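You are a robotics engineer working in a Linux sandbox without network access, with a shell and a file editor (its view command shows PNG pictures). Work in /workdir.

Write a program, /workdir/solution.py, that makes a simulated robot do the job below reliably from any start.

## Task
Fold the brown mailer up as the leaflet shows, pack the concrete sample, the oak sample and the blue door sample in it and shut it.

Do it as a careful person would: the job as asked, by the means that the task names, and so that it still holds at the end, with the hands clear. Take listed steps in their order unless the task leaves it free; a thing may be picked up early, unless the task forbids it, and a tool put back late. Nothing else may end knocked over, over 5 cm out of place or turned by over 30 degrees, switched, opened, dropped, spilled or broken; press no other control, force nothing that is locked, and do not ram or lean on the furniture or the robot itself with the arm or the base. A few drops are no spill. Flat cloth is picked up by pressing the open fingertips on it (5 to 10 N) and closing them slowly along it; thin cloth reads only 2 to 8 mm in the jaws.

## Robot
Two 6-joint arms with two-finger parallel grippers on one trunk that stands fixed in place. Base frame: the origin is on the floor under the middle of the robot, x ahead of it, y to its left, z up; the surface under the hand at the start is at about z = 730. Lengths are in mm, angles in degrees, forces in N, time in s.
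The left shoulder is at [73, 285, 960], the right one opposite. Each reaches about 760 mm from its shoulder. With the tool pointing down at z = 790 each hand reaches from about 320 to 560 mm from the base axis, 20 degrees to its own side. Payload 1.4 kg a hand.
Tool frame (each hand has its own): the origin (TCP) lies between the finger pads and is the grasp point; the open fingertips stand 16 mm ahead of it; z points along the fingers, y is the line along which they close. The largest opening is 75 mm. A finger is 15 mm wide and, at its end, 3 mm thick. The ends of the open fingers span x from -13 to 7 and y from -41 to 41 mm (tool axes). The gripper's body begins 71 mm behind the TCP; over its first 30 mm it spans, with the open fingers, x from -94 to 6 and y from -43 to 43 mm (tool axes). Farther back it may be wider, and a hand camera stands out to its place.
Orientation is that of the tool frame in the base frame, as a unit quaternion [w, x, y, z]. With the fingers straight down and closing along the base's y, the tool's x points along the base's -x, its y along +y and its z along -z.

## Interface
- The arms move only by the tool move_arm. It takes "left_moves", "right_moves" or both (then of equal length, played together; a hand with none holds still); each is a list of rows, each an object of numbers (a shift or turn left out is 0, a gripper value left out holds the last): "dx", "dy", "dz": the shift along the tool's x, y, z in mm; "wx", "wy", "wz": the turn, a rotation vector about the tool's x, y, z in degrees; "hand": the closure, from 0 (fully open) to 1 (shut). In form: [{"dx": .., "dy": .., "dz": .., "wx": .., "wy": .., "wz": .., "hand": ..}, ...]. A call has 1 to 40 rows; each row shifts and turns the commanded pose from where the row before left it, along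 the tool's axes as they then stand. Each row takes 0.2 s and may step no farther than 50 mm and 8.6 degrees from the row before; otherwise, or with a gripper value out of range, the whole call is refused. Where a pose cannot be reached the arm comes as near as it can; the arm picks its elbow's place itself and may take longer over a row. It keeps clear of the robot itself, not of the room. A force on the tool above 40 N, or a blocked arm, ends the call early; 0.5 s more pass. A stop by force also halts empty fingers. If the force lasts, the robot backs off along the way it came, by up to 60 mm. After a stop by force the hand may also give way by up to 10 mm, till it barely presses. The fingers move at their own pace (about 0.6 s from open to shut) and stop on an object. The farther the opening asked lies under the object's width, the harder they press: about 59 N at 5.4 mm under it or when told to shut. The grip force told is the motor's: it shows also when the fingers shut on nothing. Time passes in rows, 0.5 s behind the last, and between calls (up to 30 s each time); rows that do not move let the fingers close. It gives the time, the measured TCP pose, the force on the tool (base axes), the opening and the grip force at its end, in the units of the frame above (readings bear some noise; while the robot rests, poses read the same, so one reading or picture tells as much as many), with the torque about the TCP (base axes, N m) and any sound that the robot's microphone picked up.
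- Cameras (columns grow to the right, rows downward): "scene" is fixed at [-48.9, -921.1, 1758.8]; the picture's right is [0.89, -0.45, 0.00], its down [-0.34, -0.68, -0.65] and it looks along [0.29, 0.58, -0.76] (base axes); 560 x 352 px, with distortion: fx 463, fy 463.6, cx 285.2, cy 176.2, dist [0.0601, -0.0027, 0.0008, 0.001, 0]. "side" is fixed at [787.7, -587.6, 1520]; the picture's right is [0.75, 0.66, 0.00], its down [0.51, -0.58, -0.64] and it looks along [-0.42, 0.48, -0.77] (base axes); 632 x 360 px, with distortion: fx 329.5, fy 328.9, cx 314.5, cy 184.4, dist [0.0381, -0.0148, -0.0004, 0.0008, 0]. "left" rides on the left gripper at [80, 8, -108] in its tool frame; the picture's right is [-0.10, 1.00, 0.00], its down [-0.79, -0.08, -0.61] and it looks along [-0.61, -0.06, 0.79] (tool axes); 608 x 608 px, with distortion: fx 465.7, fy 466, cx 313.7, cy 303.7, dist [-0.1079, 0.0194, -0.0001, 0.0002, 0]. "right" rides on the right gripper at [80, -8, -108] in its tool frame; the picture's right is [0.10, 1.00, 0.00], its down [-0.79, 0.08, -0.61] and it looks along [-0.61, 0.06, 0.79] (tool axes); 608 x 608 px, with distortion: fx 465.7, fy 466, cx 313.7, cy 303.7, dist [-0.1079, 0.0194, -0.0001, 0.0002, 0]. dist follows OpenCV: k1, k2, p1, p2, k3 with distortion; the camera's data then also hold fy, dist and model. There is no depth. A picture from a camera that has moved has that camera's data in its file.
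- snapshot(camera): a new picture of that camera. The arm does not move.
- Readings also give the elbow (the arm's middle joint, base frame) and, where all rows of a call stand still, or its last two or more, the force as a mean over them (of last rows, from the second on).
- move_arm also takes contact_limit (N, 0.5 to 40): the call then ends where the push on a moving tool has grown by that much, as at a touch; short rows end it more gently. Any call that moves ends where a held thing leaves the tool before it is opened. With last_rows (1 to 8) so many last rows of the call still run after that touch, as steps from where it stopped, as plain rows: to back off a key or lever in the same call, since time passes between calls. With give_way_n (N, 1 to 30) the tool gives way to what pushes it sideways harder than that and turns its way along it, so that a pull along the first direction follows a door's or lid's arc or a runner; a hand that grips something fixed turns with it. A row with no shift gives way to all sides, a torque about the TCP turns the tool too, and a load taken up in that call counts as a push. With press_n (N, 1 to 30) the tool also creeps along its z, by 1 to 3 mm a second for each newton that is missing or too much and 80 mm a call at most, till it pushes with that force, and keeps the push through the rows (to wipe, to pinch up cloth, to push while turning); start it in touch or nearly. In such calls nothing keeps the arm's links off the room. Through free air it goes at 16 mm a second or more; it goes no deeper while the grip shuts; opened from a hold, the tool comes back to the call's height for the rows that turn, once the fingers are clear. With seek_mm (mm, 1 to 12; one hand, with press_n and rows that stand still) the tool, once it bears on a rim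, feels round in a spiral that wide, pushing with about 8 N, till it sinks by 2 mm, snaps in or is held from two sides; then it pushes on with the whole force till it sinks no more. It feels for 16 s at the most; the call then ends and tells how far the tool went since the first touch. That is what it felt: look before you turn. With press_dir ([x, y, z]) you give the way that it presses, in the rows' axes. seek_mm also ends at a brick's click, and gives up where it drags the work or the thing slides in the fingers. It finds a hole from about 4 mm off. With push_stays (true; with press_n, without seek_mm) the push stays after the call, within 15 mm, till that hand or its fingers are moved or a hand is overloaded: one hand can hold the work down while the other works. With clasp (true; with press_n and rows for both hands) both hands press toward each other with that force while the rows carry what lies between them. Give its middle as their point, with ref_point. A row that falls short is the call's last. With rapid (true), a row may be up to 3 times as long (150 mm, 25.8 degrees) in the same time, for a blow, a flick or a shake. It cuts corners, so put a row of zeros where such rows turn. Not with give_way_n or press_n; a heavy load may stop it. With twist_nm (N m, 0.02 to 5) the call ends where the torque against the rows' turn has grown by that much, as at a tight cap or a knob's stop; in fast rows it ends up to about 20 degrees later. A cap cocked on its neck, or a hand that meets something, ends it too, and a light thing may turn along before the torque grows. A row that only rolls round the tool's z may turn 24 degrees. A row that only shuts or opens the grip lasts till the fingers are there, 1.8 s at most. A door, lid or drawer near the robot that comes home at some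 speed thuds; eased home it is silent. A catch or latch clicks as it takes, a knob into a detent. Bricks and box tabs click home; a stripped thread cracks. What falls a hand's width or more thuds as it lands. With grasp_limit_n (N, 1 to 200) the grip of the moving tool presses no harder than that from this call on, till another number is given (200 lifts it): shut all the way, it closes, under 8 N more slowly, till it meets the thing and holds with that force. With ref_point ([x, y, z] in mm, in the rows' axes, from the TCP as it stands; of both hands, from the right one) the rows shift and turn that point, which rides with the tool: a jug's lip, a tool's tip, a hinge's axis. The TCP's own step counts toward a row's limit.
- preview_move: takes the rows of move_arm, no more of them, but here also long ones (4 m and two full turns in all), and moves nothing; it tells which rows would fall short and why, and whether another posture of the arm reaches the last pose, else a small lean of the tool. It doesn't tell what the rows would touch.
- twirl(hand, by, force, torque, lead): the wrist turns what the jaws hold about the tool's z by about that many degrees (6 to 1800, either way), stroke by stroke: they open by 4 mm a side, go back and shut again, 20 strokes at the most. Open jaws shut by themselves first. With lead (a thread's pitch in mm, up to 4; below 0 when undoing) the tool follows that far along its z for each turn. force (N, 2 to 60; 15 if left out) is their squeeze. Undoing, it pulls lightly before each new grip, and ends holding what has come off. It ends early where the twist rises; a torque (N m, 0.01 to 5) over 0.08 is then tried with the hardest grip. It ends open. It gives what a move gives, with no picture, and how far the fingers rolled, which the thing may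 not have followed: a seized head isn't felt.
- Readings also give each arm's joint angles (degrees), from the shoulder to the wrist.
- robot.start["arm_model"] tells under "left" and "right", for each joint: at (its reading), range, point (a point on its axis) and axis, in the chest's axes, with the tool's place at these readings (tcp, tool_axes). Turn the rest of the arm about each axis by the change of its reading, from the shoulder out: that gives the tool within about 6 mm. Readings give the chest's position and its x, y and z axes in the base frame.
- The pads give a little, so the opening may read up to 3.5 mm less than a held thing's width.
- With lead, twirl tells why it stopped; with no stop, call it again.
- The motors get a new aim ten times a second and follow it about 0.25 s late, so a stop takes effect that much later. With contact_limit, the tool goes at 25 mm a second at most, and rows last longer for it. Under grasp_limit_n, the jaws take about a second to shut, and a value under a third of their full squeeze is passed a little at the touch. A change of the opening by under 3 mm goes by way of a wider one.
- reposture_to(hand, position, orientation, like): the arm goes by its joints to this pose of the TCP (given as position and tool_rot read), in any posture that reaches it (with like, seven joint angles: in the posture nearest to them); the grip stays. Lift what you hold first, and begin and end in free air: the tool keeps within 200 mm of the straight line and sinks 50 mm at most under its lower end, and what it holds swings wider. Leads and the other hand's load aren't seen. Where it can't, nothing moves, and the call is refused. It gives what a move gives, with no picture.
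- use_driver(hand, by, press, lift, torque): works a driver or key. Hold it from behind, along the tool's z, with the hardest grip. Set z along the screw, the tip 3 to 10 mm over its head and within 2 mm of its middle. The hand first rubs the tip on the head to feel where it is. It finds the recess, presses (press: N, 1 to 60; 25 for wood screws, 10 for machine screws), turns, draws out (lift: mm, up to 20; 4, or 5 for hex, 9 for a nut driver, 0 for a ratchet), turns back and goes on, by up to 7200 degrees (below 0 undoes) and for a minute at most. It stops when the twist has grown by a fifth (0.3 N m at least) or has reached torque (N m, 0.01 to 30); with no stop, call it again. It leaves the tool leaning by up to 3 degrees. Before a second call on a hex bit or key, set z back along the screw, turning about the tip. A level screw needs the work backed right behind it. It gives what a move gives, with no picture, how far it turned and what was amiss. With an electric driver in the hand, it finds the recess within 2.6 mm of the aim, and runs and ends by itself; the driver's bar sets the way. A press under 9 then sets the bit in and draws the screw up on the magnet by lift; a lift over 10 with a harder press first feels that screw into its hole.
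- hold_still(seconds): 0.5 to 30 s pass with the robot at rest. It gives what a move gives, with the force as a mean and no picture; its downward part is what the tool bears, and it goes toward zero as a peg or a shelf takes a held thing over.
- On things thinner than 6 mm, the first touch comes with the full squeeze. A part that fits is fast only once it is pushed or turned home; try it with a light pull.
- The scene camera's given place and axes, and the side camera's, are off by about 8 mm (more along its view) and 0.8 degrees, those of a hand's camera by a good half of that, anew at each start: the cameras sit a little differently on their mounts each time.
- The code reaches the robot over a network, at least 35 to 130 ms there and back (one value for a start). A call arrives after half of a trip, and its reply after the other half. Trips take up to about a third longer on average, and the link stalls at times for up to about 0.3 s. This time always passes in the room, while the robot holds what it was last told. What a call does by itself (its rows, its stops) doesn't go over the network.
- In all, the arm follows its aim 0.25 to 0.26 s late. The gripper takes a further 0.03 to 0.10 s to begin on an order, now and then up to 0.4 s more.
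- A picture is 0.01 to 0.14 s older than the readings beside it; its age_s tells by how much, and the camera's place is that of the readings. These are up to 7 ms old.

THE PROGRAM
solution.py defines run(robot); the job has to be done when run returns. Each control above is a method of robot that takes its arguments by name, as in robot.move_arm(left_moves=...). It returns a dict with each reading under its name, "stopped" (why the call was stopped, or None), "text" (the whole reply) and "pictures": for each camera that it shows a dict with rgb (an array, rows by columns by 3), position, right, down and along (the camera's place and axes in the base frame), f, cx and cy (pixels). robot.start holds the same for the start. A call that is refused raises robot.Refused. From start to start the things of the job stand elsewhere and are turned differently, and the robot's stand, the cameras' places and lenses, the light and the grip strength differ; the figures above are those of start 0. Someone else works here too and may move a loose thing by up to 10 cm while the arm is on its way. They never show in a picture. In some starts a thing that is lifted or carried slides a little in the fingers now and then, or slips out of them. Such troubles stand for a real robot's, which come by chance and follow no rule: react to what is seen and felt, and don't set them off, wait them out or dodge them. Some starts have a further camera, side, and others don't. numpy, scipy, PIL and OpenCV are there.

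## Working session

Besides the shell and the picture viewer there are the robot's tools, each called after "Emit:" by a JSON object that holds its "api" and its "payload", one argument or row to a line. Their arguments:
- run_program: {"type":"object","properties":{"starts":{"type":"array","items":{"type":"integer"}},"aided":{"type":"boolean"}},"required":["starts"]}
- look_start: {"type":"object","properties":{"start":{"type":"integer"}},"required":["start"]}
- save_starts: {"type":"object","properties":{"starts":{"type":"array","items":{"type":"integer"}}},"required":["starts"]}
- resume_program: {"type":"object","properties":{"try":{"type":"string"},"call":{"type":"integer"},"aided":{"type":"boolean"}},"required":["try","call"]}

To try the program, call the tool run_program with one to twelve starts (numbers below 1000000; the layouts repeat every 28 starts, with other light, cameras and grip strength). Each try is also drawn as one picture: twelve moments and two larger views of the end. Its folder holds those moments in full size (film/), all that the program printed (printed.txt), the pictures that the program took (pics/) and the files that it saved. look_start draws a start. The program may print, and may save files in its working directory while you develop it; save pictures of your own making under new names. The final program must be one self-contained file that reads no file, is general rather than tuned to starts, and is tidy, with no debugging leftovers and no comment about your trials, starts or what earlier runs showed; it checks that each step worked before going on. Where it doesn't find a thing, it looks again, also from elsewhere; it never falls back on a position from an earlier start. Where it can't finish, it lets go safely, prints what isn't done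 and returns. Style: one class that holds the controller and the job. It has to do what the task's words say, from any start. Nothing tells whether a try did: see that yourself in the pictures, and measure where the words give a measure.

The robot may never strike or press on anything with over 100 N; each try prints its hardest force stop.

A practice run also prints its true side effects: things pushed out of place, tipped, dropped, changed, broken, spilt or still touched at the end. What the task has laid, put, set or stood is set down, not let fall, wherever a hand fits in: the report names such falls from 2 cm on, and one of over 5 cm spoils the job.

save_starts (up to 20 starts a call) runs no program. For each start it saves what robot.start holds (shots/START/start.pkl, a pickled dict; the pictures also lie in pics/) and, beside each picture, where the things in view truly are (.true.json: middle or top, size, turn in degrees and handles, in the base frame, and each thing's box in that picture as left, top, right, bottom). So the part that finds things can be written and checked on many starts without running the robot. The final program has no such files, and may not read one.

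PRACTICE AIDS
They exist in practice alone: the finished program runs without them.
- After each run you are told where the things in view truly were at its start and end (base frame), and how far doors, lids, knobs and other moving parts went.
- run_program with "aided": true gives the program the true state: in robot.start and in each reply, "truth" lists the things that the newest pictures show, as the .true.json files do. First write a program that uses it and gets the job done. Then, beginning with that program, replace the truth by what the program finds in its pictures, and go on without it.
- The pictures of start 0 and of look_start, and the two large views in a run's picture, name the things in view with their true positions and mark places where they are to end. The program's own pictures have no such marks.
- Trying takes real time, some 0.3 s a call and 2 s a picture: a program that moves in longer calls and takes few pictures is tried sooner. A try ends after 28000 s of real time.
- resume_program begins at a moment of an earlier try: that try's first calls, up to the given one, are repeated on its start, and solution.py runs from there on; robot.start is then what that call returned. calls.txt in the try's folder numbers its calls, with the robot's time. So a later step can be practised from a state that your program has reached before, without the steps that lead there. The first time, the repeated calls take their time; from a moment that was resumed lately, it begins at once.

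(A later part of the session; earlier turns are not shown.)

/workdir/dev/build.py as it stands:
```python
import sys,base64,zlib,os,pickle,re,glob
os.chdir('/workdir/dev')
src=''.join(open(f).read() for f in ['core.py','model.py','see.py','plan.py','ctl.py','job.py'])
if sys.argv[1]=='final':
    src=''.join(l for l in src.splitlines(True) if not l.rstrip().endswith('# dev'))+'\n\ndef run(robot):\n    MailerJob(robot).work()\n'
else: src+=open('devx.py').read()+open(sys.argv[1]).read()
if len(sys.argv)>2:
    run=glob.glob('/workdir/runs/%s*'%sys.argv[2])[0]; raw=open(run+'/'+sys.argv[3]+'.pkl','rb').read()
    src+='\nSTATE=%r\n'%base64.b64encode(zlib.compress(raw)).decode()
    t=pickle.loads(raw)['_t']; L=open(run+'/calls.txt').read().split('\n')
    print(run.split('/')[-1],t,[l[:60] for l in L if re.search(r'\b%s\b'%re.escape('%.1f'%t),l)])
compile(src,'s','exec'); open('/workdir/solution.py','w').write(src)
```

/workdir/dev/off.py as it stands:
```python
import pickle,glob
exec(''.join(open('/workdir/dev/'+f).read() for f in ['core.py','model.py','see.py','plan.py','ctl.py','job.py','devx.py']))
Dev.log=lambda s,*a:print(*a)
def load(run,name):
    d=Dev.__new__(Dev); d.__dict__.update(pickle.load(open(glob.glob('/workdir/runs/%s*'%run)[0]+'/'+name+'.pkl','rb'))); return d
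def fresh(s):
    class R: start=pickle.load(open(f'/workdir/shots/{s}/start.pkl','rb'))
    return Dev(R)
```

View /workdir/runs/068_start50/film.png

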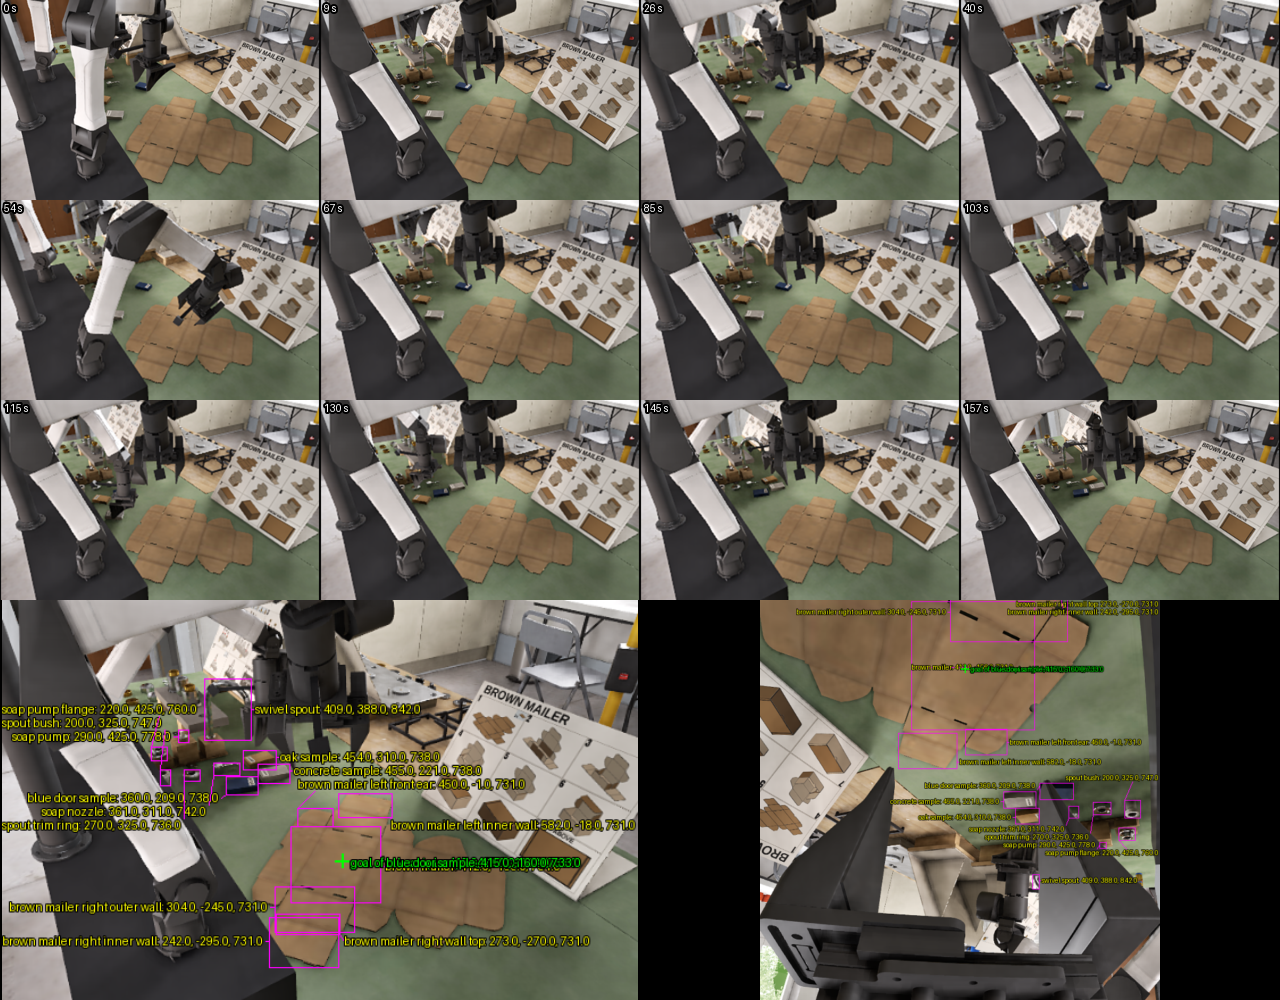

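```bash
cd /workdir/runs; awk '/MARK sighted/,/MARK cleared/' 068_start33/log.txt | grep -v find_samples | cut -c1-170 | sed -n '12,60p'; grep -B3 -A3 "MISS fly" 068_start54/log.txt | cut -c1-150; cd ../dev; python -c "
exec(open('off.py').read()); print(fresh(0).arms['left']['range'])"; grep -E "close oak|SAMPLES" ../runs/068_start67/log.txt | cut -c1-150
```

```text
104    transfer>set_sample_down l(132 375 20) e(-0 -0 1) F(1 0 0) w0  
105    prepare>despite_trouble l(132 375 19) e(0 0 0) F(-0 0 -0) w52  
107    prepare>despite_trouble l(131 377 119) e(-1 2 0) F(1 0 -2) w52  
109    look>park>watch_from l(-41 271 323) e(-1 3 -1) F(0 -0 0) w75  
110 LOOK 1 [ 261.7 -134.3  -10.8] off [-0.2  2.4 -0.2] n [0.1] 
126 SAMPLES | concrete 2,-3/0 0.88 0.01 0.00 | oak 1,-2/0 0.74 0.42 0.29 | blue 2,-3/-1 0.85 0.33
126 nudge oak [194. 132. 102.] [55.  95.3  0. ] [np.float64(20.56968716962405), np.float64(38.433288972677175)]
141    drag>press_on>fly l(-97 281 71) e(-0 2 0) F(1 -1 1) w0  
143    nudge>drag>press_on l(-110 259 15) e(4 2 -3) F(1 1 0) w0  
146    set_aside>nudge>drag l(-70 368 14) e(6 2 -4) F(-1 -1 0) w0  
147    nudge>drag>lift_off l(-62 385 61) e(-1 -0 -1) F(-1 -1 -1) w0  
163 SAMPLES | concrete 2,-2/1 0.88 0.17 0.07 | oak 1,-2/0 0.58 0.45 0.25 | blue 1,-3/-0 0.84 0.34
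172 SAMPLES | concrete 2,-4/-0 0.90 0.12 0.00 | oak 2,-2/0 0.59 0.43 0.28 | blue 1,-3/-0 0.84 0.34
184 SAMPLES | concrete 2,-4/-0 0.90 0.12 0.00 | oak 2,-2/0 0.59 0.43 0.28 | blue 1,-3/-0 0.84 0.34
184 nudge oak [185.5 203.  121.5] [55.  95.3  0. ] [np.float64(12.071842363224386), np.float64(22.122993157685386)]
203    drag>press_on>fly l(-118 347 73) e(0 -0 2) F(-1 -1 1) w0  
204    nudge>drag>press_on l(-134 326 18) e(2 2 -0) F(1 -1 10) w0  
207    set_aside>nudge>drag l(-98 431 18) e(-0 -3 0) F(0 0 6) w0  
208    nudge>drag>lift_off l(-84 452 61) e(-1 -2 -1) F(-1 -1 -3) w0  
224 SAMPLES | concrete 1,-2/-0 0.85 0.18 0.00 | oak 2,-2/-0 0.83 0.36 0.28 | blue 1,-2/-2 0.81 0.31
224 aside oak [239.5 297.5 120.8] 8 (180, 0, 0) [ 360.   250.  -189.5]
234    grasp>close_look>fly l(-102 418 96) e(-1 0 0) F(-0 0 2) w69  
234 close oak [239.5 296.  120.8] 2,-3/-0 0.85
236    transfer>grasp l(-100 418 30) e(0 2 0) F(-0 0 1) w69  
237    transfer>grasp l(-100 417 6) e(0 1 0) F(1 -1 2) w69  
238    transfer>grasp l(-101 417 6) e(-0 1 0) F(1 -0 1) w47  
241    set_aside>transfer l(27 396 46) e(0 -0 0) F(-3 -0 1) w47  
242    transfer>set_sample_down l(27 395 18) e(-0 -1 0) F(0 -0 0) w47  
244    transfer>set_sample_down l(27 395 6) e(-0 -1 0) F(-2 -0 2) w47  
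244    transfer>set_sample_down l(26 396 5) e(-1 -0 -1) F(-1 -0 1) w52  
246    clear_one>set_aside l(27 396 35) e(-0 0 -1) F(-1 -1 -2) w52  
247    set_aside>close_look>fly l(27 397 95) e(-1 1 -1) F(-0 0 -2) w69  
247 close oak [ 359.   249.  -189.5] 1,-2/-0 0.84
249    look>park>watch_from l(-41 270 324) e(-0 -0 -1) F(0 0 0) w75  
250 LOOK 2 [ 262.5 -134.1  -10.7] off [-0.9  2.  -0.3] n [0.1] 
252     box(-1 2 -0)  
252 MARK cleared {'back': 0, 'Lbe': 0, 'Lo': 0, 'front': 0, 'lid': 0, 'Lt': 0, 'Rbe': 0, 'Lw': 0, 'Ro': 0, 'Lfe': 0, 'Li': 0, 'Rt': 0, 'Ri': 0, 'Rfe': 0, 'Rw': 0, 'tuck':
386    carry>lift_off r(-68 -55 108) e(-0 -1 -1) F(1 0 -1) w48 tuck=17 
389    look>park>watch_from r(-40 -259 326) e(0 1 -2) F(-0 1 -1) w75  
389 LOOK 10 [440.4 -99.2 -29.7] off [-2.   4.8  0.7] n [0.] lid=11-3 back=76+2 front=86-0
389 MISS fly left [511.  45. 794.] 5.1 [21. 84.  9. 86. 80. 53.]
393    hold>press_on>fly l(-16 156 61) e(-5 -4 -3) F(1 1 -1) w0  
396    fold_ear>hold>press_on l(-3 162 -7) e(3 12 -12) F(1 0 23) w0 box(-3 4 1) Lt=1 
400    fold_ear>fly r(83 -190 51) e(-1 1 -0) F(-3 1 1) w0  
[[-148.  173.]
 [ -88.  118.]
 [   2.  175.]
 [ -88.   88.]
 [   2.  178.]
 [-118.  118.]]
79 SAMPLES | concrete 0,-3/-1 0.80 0.22 0.04 | oak -0,-4/0 0.79 0.53 0.28 | blue -2,-6/-1 0.78 0.30 0.02
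836 SAMPLES | concrete 0,-3/0 0.82 0.29 0.04 | oak 0,-5/0 0.79 0.44 0.23 | blue -1,-6/1 0.80 0.29 0.02
870 close oak [563.  199.5  33. ] -3,4/-3 0.22
892 SAMPLES | oak 0,-4/0 0.80 0.33 0.24 | blue 0,-5/-2 0.81 0.05 0.01
904 close oak [566.  195.   40.5] 0,0/4 0.00
926 SAMPLES | oak -1,-4/0 0.72 0.45 0.22 | blue -2,-4/3 0.75 0.04 0.00
960 SAMPLES | oak 0,-3/0 0.81 0.46 0.23 | blue -1,-5/1 0.79 0.04 0.02
973 close oak [595.5 240.5  36. ] 2,-2/0 0.89
```

```bash
cd /workdir && wc -l dev/core.py dev/model.py dev/see.py dev/plan.py dev/ctl.py dev/job.py && cat build.py && cat dev/job.py
```

```text
  211 dev/core.py
  120 dev/model.py
  280 dev/see.py
   89 dev/plan.py
  386 dev/ctl.py
  722 dev/job.py
 1808 totalcat: build.py: No such file or directory
```

```bash
cd /workdir && ls; ls dev; cat dev/build.py; cat dev/core.py
```

```text
dev
good_067.py
pics
runs
shots
solution.py
start0
t1.py
t2.py
base.py
build.py
c.py
c2.py
cal1.py
cal2.py
cal3.py
core.py
ctl.py
ctl_v2.py
ctl_v3.py
devx.py
dry.py
e1.py
e2.py
e3.py
e4.py
e5.py
e6.py
e7.py
e8.py
e9.py
ev.py
ev2.py
flat.py
geo.py
job.py
job_v1.py
job_v2.py
job_v3.py
k1.py
k2.py
kin.py
lay.py
lk.py
model.py
mont.py
o1.py
off.py
old
p1.py
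p2.py
p3.py
p4.py
plan.py
plan_v2.py
plan_v3.py
see.py
see_v2.py
see_v3.py
vis.py
x.py
x_drag.py
x_front.py
import sys,base64,zlib,os,pickle,re,glob
os.chdir('/workdir/dev')
src=''.join(open(f).read() for f in ['core.py','model.py','see.py','plan.py','ctl.py','job.py'])
if sys.argv[1]=='final':
    src=''.join(l for l in src.splitlines(True) if not l.rstrip().endswith('# dev'))+'\n\ndef run(robot):\n    MailerJob(robot).work()\n'
else: src+=open('devx.py').read()+open(sys.argv[1]).read()
if len(sys.argv)>2:
    run=glob.glob('/workdir/runs/%s*'%sys.argv[2])[0]; raw=open(run+'/'+sys.argv[3]+'.pkl','rb').read()
    src+='\nSTATE=%r\n'%base64.b64encode(zlib.compress(raw)).decode()
    t=pickle.loads(raw)['_t']; L=open(run+'/calls.txt').read().split('\n')
    print(run.split('/')[-1],t,[l[:60] for l in L if re.search(r'\b%s\b'%re.escape('%.1f'%t),l)])
compile(src,'s','exec'); open('/workdir/solution.py','w').write(src)
import re
from contextlib import suppress
from itertools import product

import cv2
import numpy as np
from scipy.ndimage import map_coordinates
from scipy.spatial.distance import cdist
from scipy.spatial.transform import Rotation

HANDS = ("left", "right")
JOINTS = [0, 1, 3, 4, 5, 6]
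TABLE = 730.0
CARD = 3.0
TIP = np.array([0.0, 0.0, 16.0])
CAMERA = np.array([80.0, 0.0, -108.0])
EX, EY, EZ = np.eye(3)


def unit(v):
    v = np.asarray(v, float)
    return v / np.linalg.norm(v)


def limited(v, most):
    return v * min(1, most / (np.linalg.norm(v) + 1e-9))


def rot(axis, degrees):
    x, y, z = axis
    k = np.array([[0, -z, y], [z, 0, -x], [-y, x, 0]])
    a = np.radians(degrees)
    return np.eye(3) + np.sin(a) * k + (1 - np.cos(a)) * (k @ k)


def from_rotvec(v):
    angle = np.linalg.norm(v)
    return rot(np.asarray(v) / angle, angle) if angle > 1e-12 else np.eye(3)


def to_rotvec(m):
    v = np.array([m[2, 1] - m[1, 2], m[0, 2] - m[2, 0], m[1, 0] - m[0, 1]]) / 2
    s, c = np.linalg.norm(v), (np.trace(m) - 1) / 2
    if c < -0.9:
        return np.degrees(Rotation.from_matrix(m).as_rotvec())
    return np.degrees(v * (np.arctan2(s, c) / s if s > 1e-12 else 1.0))


def from_quat(q):
    return Rotation.from_quat([q[1], q[2], q[3], q[0]]).as_matrix()


def nearest_rotation(m):
    u, _, v = np.linalg.svd(m)
    return u @ v


def tool_axes(z, x):
    """The tool orientation whose fingers point along z, with the camera's side toward x."""
    z = unit(z)
    x = unit(np.asarray(x, float) - z * np.dot(x, z))
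    return np.column_stack([x, np.cross(z, x), z])


def leaning(toward_x, toward_y, camera):
    """Fingers down, their ends leaning by these angles, with the camera's side at this bearing."""
    z = unit([np.tan(np.radians(toward_x)), np.tan(np.radians(toward_y)), -1])
    side = rot(EZ, camera) @ EX
    return tool_axes(z, side - (z - EZ) * (z @ side) / (1 - z[2]))


def wrap(degrees):
    return (degrees + 180) % 360 - 180


def cross(a, b):
    return np.stack([a[..., 1] * b[..., 2] - a[..., 2] * b[..., 1],
                     a[..., 2] * b[..., 0] - a[..., 0] * b[..., 2],
                     a[..., 0] * b[..., 1] - a[..., 1] * b[..., 0]], -1)


# Errors of an arm: joint zeros (6), camera turn and shift (3, 3), base turn and shift (3, 3),
# joint give per N m of weight (6).
ERROR_MEAN = np.r_[np.zeros(18), 0, 0.035, 0.015, 0.3, 0.45, 0.1]
ERROR_SPREAD = np.r_[0.6, 0.8, 0.7, 2.0, 2.0, 3.0, [0.4] * 3, [3.5] * 3, 0.5, 1.0, 0.1, [15.0] * 3,
                     0.001, 0.015, 0.02, 0.15, 0.25, 0.1]
PLAY = np.array([0, 0, 0, 0.11, 0.1, 0.05])
SOFTNESS = 1 / np.array([5.0, 5.3, 6.0, 0.32, 0.23, 0.19])
LINK_KG = np.array([1.3, 0.9, 0.45, 0.4, 0.65])


def make_arm(model, chest):
    axes = np.array(model["axis"])[JOINTS]
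    return dict(at=np.array(model["at"])[JOINTS], range=np.array(model["range"])[JOINTS],
                point=np.array(model["point"])[JOINTS] + chest,
                axis=axes / np.linalg.norm(axes, axis=1)[:, None],
                tcp=np.array(model["tcp"]) + chest,
                tool=nearest_rotation(np.array(model["tool_axes"]).T), error=ERROR_MEAN.copy())


def forward(arm, q):
    """TCP, tool axes, joint points and joint axes as the motors would read them."""
    turn, shift = np.eye(3), np.zeros(3)
    points, axes = np.empty((6, 3)), np.empty((6, 3))
    for k in range(6):
        points[k], axes[k] = turn @ arm["point"][k] + shift, turn @ arm["axis"][k]
        turn = turn @ rot(arm["axis"][k], q[k] - arm["at"][k])
        shift = points[k] - turn @ arm["point"][k]
    return turn @ arm["tcp"] + shift, turn @ arm["tool"], points, axes


def weight_torque(tcp, tool, points, axes):
    centres = np.vstack([(points[1:4] + points[2:5]) / 2, points[5], tcp + tool @ [-40, 0, -95]])
    torque = np.zeros(6)
    for k, (kg, centre) in enumerate(zip(LINK_KG, centres)):
        arm, axis = centre - points[:k + 2], axes[:k + 2]
        torque[:k + 2] -= 9.81e-3 * kg * (axis[:, 0] * arm[:, 1] - axis[:, 1] * arm[:, 0])
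    return torque


def true_forward(arm, q, error=None):
    """As forward, but where the arm really is."""
    e = arm["error"] if error is None else error
    torque = weight_torque(*forward(arm, q))
    tcp, tool, points, axes = forward(arm, q + e[:6] + e[18:24] * torque + PLAY * np.tanh(torque / 0.03))
    turn = from_rotvec(e[12:15])
    shift = arm["point"][0] + e[15:18] - turn @ arm["point"][0]
    return turn @ tcp + shift, turn @ tool, points @ turn.T + shift, axes @ turn.T


# Balls that cover a hand: their middles in the tool's axes, from the shut fingertips, and their radii.
HAND_BALLS = np.array([[1, 0, -6, 6], [-7, 0, -22, 14], [-17, 0, -45, 23], [-55, 0, -70, 25],
                       [-18, 22, -93, 28], [-18, -22, -93, 28], [-70, 22, -93, 28], [-70, -22, -93, 28],
                       [-44, 0, -135, 33], [-44, 0, -182, 38], [15, 0, -132, 14], [45, 0, -132, 14],
                       [86, 0, -131, 26]], float)


def arm_balls(arm, q):
    """Balls (x, y, z, radius) that cover the hand, the forearm and the upper arm."""
    tcp, tool, points, _ = true_forward(arm, q)
    steps = np.linspace(0, 1, 5)[:, None]
    fore = np.vstack([points[2] + (points[3] - points[2]) * steps, points[4]])
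    upper = np.vstack([points[0], points[1] + (points[2] - points[1]) * steps[:4]])
    return (np.c_[(HAND_BALLS[:, :3] + TIP) @ tool.T + tcp, HAND_BALLS[:, 3]],
            np.c_[fore, np.full(len(fore), 42)], np.c_[upper, np.full(len(upper), 42)])


def gaps(balls, others):
    """How far each ball stays from the nearest of the others."""
    return (cdist(balls[:, :3], others[:, :3]) - others[:, 3]).min(1) - balls[:, 3]


def own_gaps(fingers, fore, upper):
    """How far a hand stays from its upper arm, and the hand and forearm from the plate that the arms stand on."""
    x, _, z, radius = np.vstack([fingers, fore]).T
    return np.r_[gaps(fingers, upper), np.hypot(np.maximum(x - 163, 0), np.maximum(np.abs(z - 835) - 32, 0)) - radius]


def inverse(arm, tcp, tool, seed, model=true_forward, steps=40):
    """Joint readings that bring the tool to a pose, and what is left over in mm."""
    q = np.array(seed, float)
    low, high = arm["range"][:, 0] + 1.5, arm["range"][:, 1] - 1.5
    for _ in range(steps):
        at, axes_now, points, axes = model(arm, q)
        miss = np.r_[tcp - at, 120 * np.radians(to_rotvec(tool @ axes_now.T))]
        if np.linalg.norm(miss) < 0.05:
            break
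        jac = np.vstack([cross(axes, at - points).T, 120 * axes.T])
        pull = jac.T @ miss
        jac[:, ((q <= low) & (pull < 0)) | ((q >= high) & (pull > 0))] = 0
        step = np.degrees(np.linalg.solve(jac.T @ jac + 30 * np.eye(6), jac.T @ miss))
        if np.abs(step).max() < 0.002:
            break
        q = np.clip(q + step * min(1, 25 / np.abs(step).max()), low, high)
    return q, np.linalg.norm(miss)


def make_camera(picture):
    return dict(rgb=picture.get("rgb"), at=np.array(picture["position"], float),
                axes=nearest_rotation(np.column_stack([picture["right"], picture["down"], picture["along"]])),
                f=np.array([picture["f"], picture.get("fy", picture["f"])]),
                c=np.array([picture["cx"], picture["cy"]]),
                dist=np.array(picture.get("dist", np.zeros(5)), float))


def project(cam, points):
    local = (np.asarray(points, float) - cam["at"]) @ cam["axes"]
    depth = np.maximum(local[..., 2], 0.25 * np.hypot(local[..., 0], local[..., 1]) + 1e-3)
    x, y = local[..., 0] / depth, local[..., 1] / depth
    k1, k2, p1, p2, k3 = cam["dist"]
    r2 = np.minimum(x * x + y * y, 1.8)
    gain = 1 + r2 * (k1 + r2 * (k2 + r2 * k3))
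    return np.stack([x * gain + 2 * p1 * x * y + p2 * (r2 + 2 * x * x),
                     y * gain + p1 * (r2 + 2 * y * y) + 2 * p2 * x * y], -1) * cam["f"] + cam["c"]


def rays(cam, pixels):
    k = np.array([[cam["f"][0], 0, cam["c"][0]], [0, cam["f"][1], cam["c"][1]], [0, 0, 1]])
    flat = cv2.undistortPoints(np.asarray(pixels, float).reshape(-1, 1, 2), k, cam["dist"]).reshape(-1, 2)
    return np.c_[flat, np.ones(len(flat))] @ cam["axes"].T


def on_level(cam, pixels, z):
    ray = rays(cam, pixels)
    return cam["at"] + ray * ((z - cam["at"][2]) / ray[:, 2])[:, None]


def moved(cam, x, about=None):
    turn = from_rotvec(x[:3])
    about = cam["at"] if about is None else about
    return dict(cam, axes=turn @ cam["axes"], at=about + turn @ (cam["at"] - about) + x[3:6])
```

```bash
cd /workdir && cat dev/model.py dev/plan.py
```

```text
# The blank, in its own frame: x from the floor's middle toward the lid, y to the left, z up from the table.
# Each panel: parent, a point on its crease, the crease's axis, and its outline while flat.
HINGE_Z = CARD / 2


def blank_panels():
    def both(half):
        return half + [(x, -y) for x, y in reversed(half)]

    panels = {
        "floor": (None, (0, 0), None, both([(-61.5, 103.4), (61.5, 103.4)])),
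        "front": ("floor", (-61.5, 0), EY, both([(-123.3, 1), (-126.5, 7.8), (-134.2, 11), (-134.2, 100),
                                                 (-61.5, 100)])),
        "back": ("floor", (61.5, 0), -EY, both([(61.5, 100), (134.3, 100)])),
        "lid": ("back", (134.3, 0), -EY, both([(134.3, 92.5), (254, 92.5)])),
        "tuck": ("lid", (254, 0), -EY, both([(254, 87.2), (296, 87.2), (308, 84), (316.5, 75.5), (319.7, 64)])),
    }
    ear = [(64.5, 100), (64.5, 152.4), (68.2, 156.4), (116.8, 156.4), (129.8, 131.9), (131.8, 100)]
    for side, s in (("left", 1), ("right", -1)):
        for name, parent, y, outline in (
                ("front ear", "front", 100, [(-x, y) for x, y in reversed(ear)]),
                ("back ear", "back", 100, ear),
                ("outer", "floor", 103.4, [(-62.6, 103.4), (-62.6, 176.2), (62.6, 176.2), (62.6, 103.4)]),
                ("top", side + " outer", 176.3, [(-58.6, 176.3), (-58.4, 183.3), (58.4, 183.3), (58.6, 176.3)]),
                ("inner", side + " top", 183.3, [(-58.4, 183.3), (-55.7, 252.9), (55.7, 252.9), (58.4, 183.3)]),
                ("wing", "lid", 92.5, [(136.5, 92.5), (137, 100.4), (148.8, 122.9), (165, 139.9), (186.5, 155.4),
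                                       (224.3, 155.4), (246, 92.5)])):
            panels[side + " " + name] = (parent, (0, s * y), s * EX, [(x, s * y) for x, y in outline][::s])
    return {name: dict(parent=parent, point=np.array([*point, HINGE_Z]), axis=axis, outline=np.array(outline, float))
            for name, (parent, point, axis, outline) in panels.items()}


PANELS = blank_panels()


def panel_frames(angles):
    """Turn and shift of each panel, in the blank's frame, for these crease angles."""
    frames = {}
    for name, panel in PANELS.items():
        if panel["parent"] is None:
            frames[name] = np.eye(3), np.zeros(3)
        else:
            turn, shift = frames[panel["parent"]]
            fold = turn @ rot(panel["axis"], angles.get(name, 0.0))
            frames[name] = fold, turn @ panel["point"] + shift - fold @ panel["point"]
    return frames


def box_frame(pose):
    return rot(EZ, pose[2]), np.array([pose[0], pose[1], TABLE])


def placed(points, pose, folds):
    """Points given for each panel of the flat blank, in the base frame."""
    turn, shift = box_frame(pose)
    return np.concatenate([points[name] @ r.T + t for name, (r, t) in panel_frames(folds).items()]) @ turn.T + shift


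def depth_in(outline, point):
    return cv2.pointPolygonTest(outline.astype(np.float32), (float(point[0]), float(point[1])), True)


def on_blank(point, margin=0.0):
    return any(depth_in(panel["outline"], point) > -margin for panel in PANELS.values())


def sides(outline):
    return zip(outline, np.roll(outline, -1, 0))


def rim_points(outline, step):
    return np.array([[*(a + (b - a) * u), HINGE_Z] for a, b in sides(outline)
                     for u in np.linspace(0, 1, int(np.linalg.norm(b - a) / step) + 1, endpoint=False)])


def cover_points(outline, step=11.0):
    low, high = outline.min(0) + step, outline.max(0)
    within = [(x, y, HINGE_Z) for x in np.arange(low[0], high[0], step) for y in np.arange(low[1], high[1], step)
              if depth_in(outline, (x, y)) > step / 2]
    return np.array([*rim_points(outline, step), *within])


def edge_points(outline, step=4.0):
    """Points along a panel's edges, each with one a little farther on and one on the panel's inner face."""
    points = []
    for a, b in sides(outline):
        length = np.linalg.norm(b - a)
        along = np.array([*(b - a) / length, 0])
        for u in np.linspace(2.5, length - 2.5, int(length / step) if length >= 9 else 0):
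            point = np.array([*a, HINGE_Z]) + u * along
            on_tab = abs(point[1]) > 250 and 18 < abs(point[0]) < 47
            if not on_tab:
                points.append([point, point + along, point + HINGE_Z * EZ])
    return np.array(points)


def flat_rim():
    """Points on the flat blank's outline, with their outward normals."""
    edges = np.concatenate(list(EDGES.values()))
    normals = cross(EZ, edges[:, 1] - edges[:, 0])
    free = [not on_blank(point, 1.5) for point in edges[:, 0] + 5 * normals]
    return edges[free, 2], normals[free]


COVER = {name: cover_points(panel["outline"]) for name, panel in PANELS.items()}
OUTLINES = {name: rim_points(panel["outline"], 40) for name, panel in PANELS.items()}
OUTLINE_ENDS = np.cumsum([len(points) for points in OUTLINES.values()])[:-1]
EDGES = {name: edge_points(panel["outline"]) for name, panel in PANELS.items()}
RIM, RIM_NORMALS = flat_rim()
SAMPLE = np.array([[x, y, z] for z in (16, 0) for x, y in ((37.5, 24), (-37.5, 24), (-37.5, -24), (37.5, -24))])
SAMPLE_COLOURS = {"concrete": "grey", "oak": "card", "blue": "blue"}


def sample_corners(pose, grown=(0, 0)):
    turn, shift = box_frame(pose)
    return (SAMPLE + np.sign(SAMPLE) * [*grown, 0]) @ turn.T + shift




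# ---- the plan. A lean is the fingers' tilt toward the box's x and y, and the bearing of the camera's side.
NO_PUSH = np.zeros(3)
SHUT, OPEN = 0.0, 75.0
OTHER = {"left": "right", "right": "left"}
SIGN = {"left": 1, "right": -1}
# The joint postures from which the hands' cameras watch the box, and those from which the left one scans the bench.
LOOKOUTS = {"left": np.array([37.0, -8, 90, 77, 84, -16]), "right": np.array([-6.0, -17, 97, 84, 72, -57])}
BENCH_VIEWS = np.array([[40.0, -10, 110, 80, 90, 45], [20, -20, 115, 75, 110, 85], [5, -20, 80, 80, 65, 100],
                        [0, -20, 115, 75, 90, -100], [-15, -20, 90, 75, 85, -100], [30, 5, 75, 70, 85, 0]])
# Where the box stands for each part of the work, and the circles that it sweeps meanwhile.
STATIONS = {"flat": (392, -90, -97), "back": (410, -65, -70), "right back ear": (440, -100, -29),
            "left back ear": (440, -100, 27), "sides": (430, -130, 0), "packing": (385, -40, 0)}
SWEPT = (((440, -100), 275), ((385, -145), 286))
BLANK_MIDDLE = np.array([55.0, 0.0, 0.0])
PRESS_SPOTS = np.array([[x, y, CARD + 2] for x in range(-120, 311, 20) for y in range(-240, 241, 20)
                        if all(on_blank((x + dx, y + dy), 3) for dx in (-12, 12) for dy in (-12, 12))], float)
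TIP_CORNERS = np.array([[x, s * y, z] for x, y, z in ((6.5, 2.5, 0), (-3, 2.5, 0), (-12, 3.5, -5)) for s in (1, -1)])
# Card springs back, so each crease is bent far past square and held there for some seconds.
DWELL = 5.0
# An ear's sweep: its angle, the angle that its wall gives way to, and the hand's lean for each ear.
EAR_SWEEP = ((0, 78), (25, 82), (55, 84), (75, 83), (95, 81), (125, 76), (143, 74), (156, 72.5))
EAR_LEANS = {
    "right back ear": [(-24, 40, 165), (0, 42, 150), (16, 40, 135), (24, 34, 120), (32, 32, 120), (40, 32, 120),
                       (45, 30, 120), (47, 29, 120)],
    "left back ear": [(-24, -48, 165), (0, -50, 180), (24, -56, 180), (44, -55, 180), (48, -42, 165), (42, -34, 140),
                      (40, -36, 124), (37, -34, 115)],
    "right front ear": [(24, 24, 105), (20, 20, 105), (14, 16, 105), (10, 16, 105), (8, 16, 105), (4, 16, 105),
                        (2, 16, 105), (0, 16, 105)],
}
EAR_LEANS["left front ear"] = [(x, -y, 360 - camera) for x, y, camera in EAR_LEANS["right front ear"]]
# A side's roll: the angles of its outer wall, top and inner wall, how far up the inner wall the leading fingertip
# lies, its push and its x, the hand's lean along and across the box, and the y of the trailing fingertip.
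ROLL_SWEEP = ((3, 8, 14, 56, 0, 0, 20, 48, 0), (25, 9, 18, 56, 0, 4, 30, 48, 0), (50, 9, 20, 48, 1, 8, 38, 48, 0),
              (72, 8, 18, 34, 2, 10, 42, 46, 0), (88, 8, 18, 26, 2, 12, 42, 44, 104),
              (90, 25, 22, 26, 4, 12, 42, 42, 110), (90, 52, 24, 30, 4, 12, 42, 38, 105),
              (90, 78, 26, 36, 4, 12, 40, 30, 101), (90, 88, 36, 42, 3, 12, 40, 20, 102),
              (90, 90, 55, 48, 1, 12, 40, 8, 104), (90, 90, 70, 52, 0, 12, 40, 0, 108))
# A wing's sweep: its angle, how far out the fingertips touch it, and the hand's lean along and across the box.
WING_SWEEP = ((0, 47, 6, -42), (25, 48, 6, -40), (50, 49, 6, -34), (75, 48, 10, -28), (100, 46, 16, -26),
              (125, 46, 26, -26), (150, 46, 40, -26), (174, 46, 48, -30))
# The lid's sweep: the angles of the lid and the tuck flap, how far down the flap the leading fingertip lies, the
# hand's lean, how far the trailing finger stays off the lid, and the push along the box and down.
LID_SWEEP = ((20, 68, 42, 24, 18, 1, 1), (33, 90, 40, 22, 12, 1.5, 2), (44, 109, 38, 22, 6, 2.5, 3),
             (53, 114, 36, 22, 1, 2, 3), (64, 113, 32, 16, -1, 0, 3.5), (73, 107, 25, 10, -2, -2, 4.5),
             (79, 99, 18, 7, -2, -3.5, 5.5))
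# The lean of the fingers along a sample as it goes into the box, and where across the box each in turn is set down.
PACKING_LEAN = 28
SLOTS = (-37, 35, -2)
# Samples that are set aside at these distances leave room for each other.
PARKING_X = (360, 456, 552)


def raised(pose, by):
    return pose[0] + by * EZ, pose[1], NO_PUSH


def backed(pose, by):
    return pose[0] - by * pose[1][:, 2], pose[1], NO_PUSH


def panel_point(panel, point, folds):
    turn, shift = panel_frames(folds)[panel]
    return turn @ point + shift


def face_point(panel, xy, folds, lean, gap=0.0):
    """Where the shut fingertips stand when they touch a panel's outer face at a place."""
    turn, shift = panel_frames(folds)[panel]
    normal = turn[:, 2]
    return turn @ [*xy, 0] + shift - normal * ((TIP_CORNERS @ leaning(*lean).T @ normal).max() + gap)


def grasp_pose(place, style, z=TABLE):
    """The pose of the fingertips round a sample, for a style: the end they come from, their lean and their tilt."""
    end, lean, tilt = style
    turn = rot(EZ, place[2] + end)
    return np.array([*place[:2], z + 6]) + turn @ [3, 0, 0], turn @ rot(EX, tilt) @ leaning(lean, 0, 180), NO_PUSH


def room_to_work(place):
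    """How far a sample stays from where the blank will pass."""
    corners = sample_corners(place)[:4, :2]
    return min(np.linalg.norm(corners - centre, axis=1).min() - radius for centre, radius in SWEPT)


def footprint(place, grown):
    return paint(MAP.shape[:2], [cells(sample_corners(place, grown)[:4])]) > 0
```

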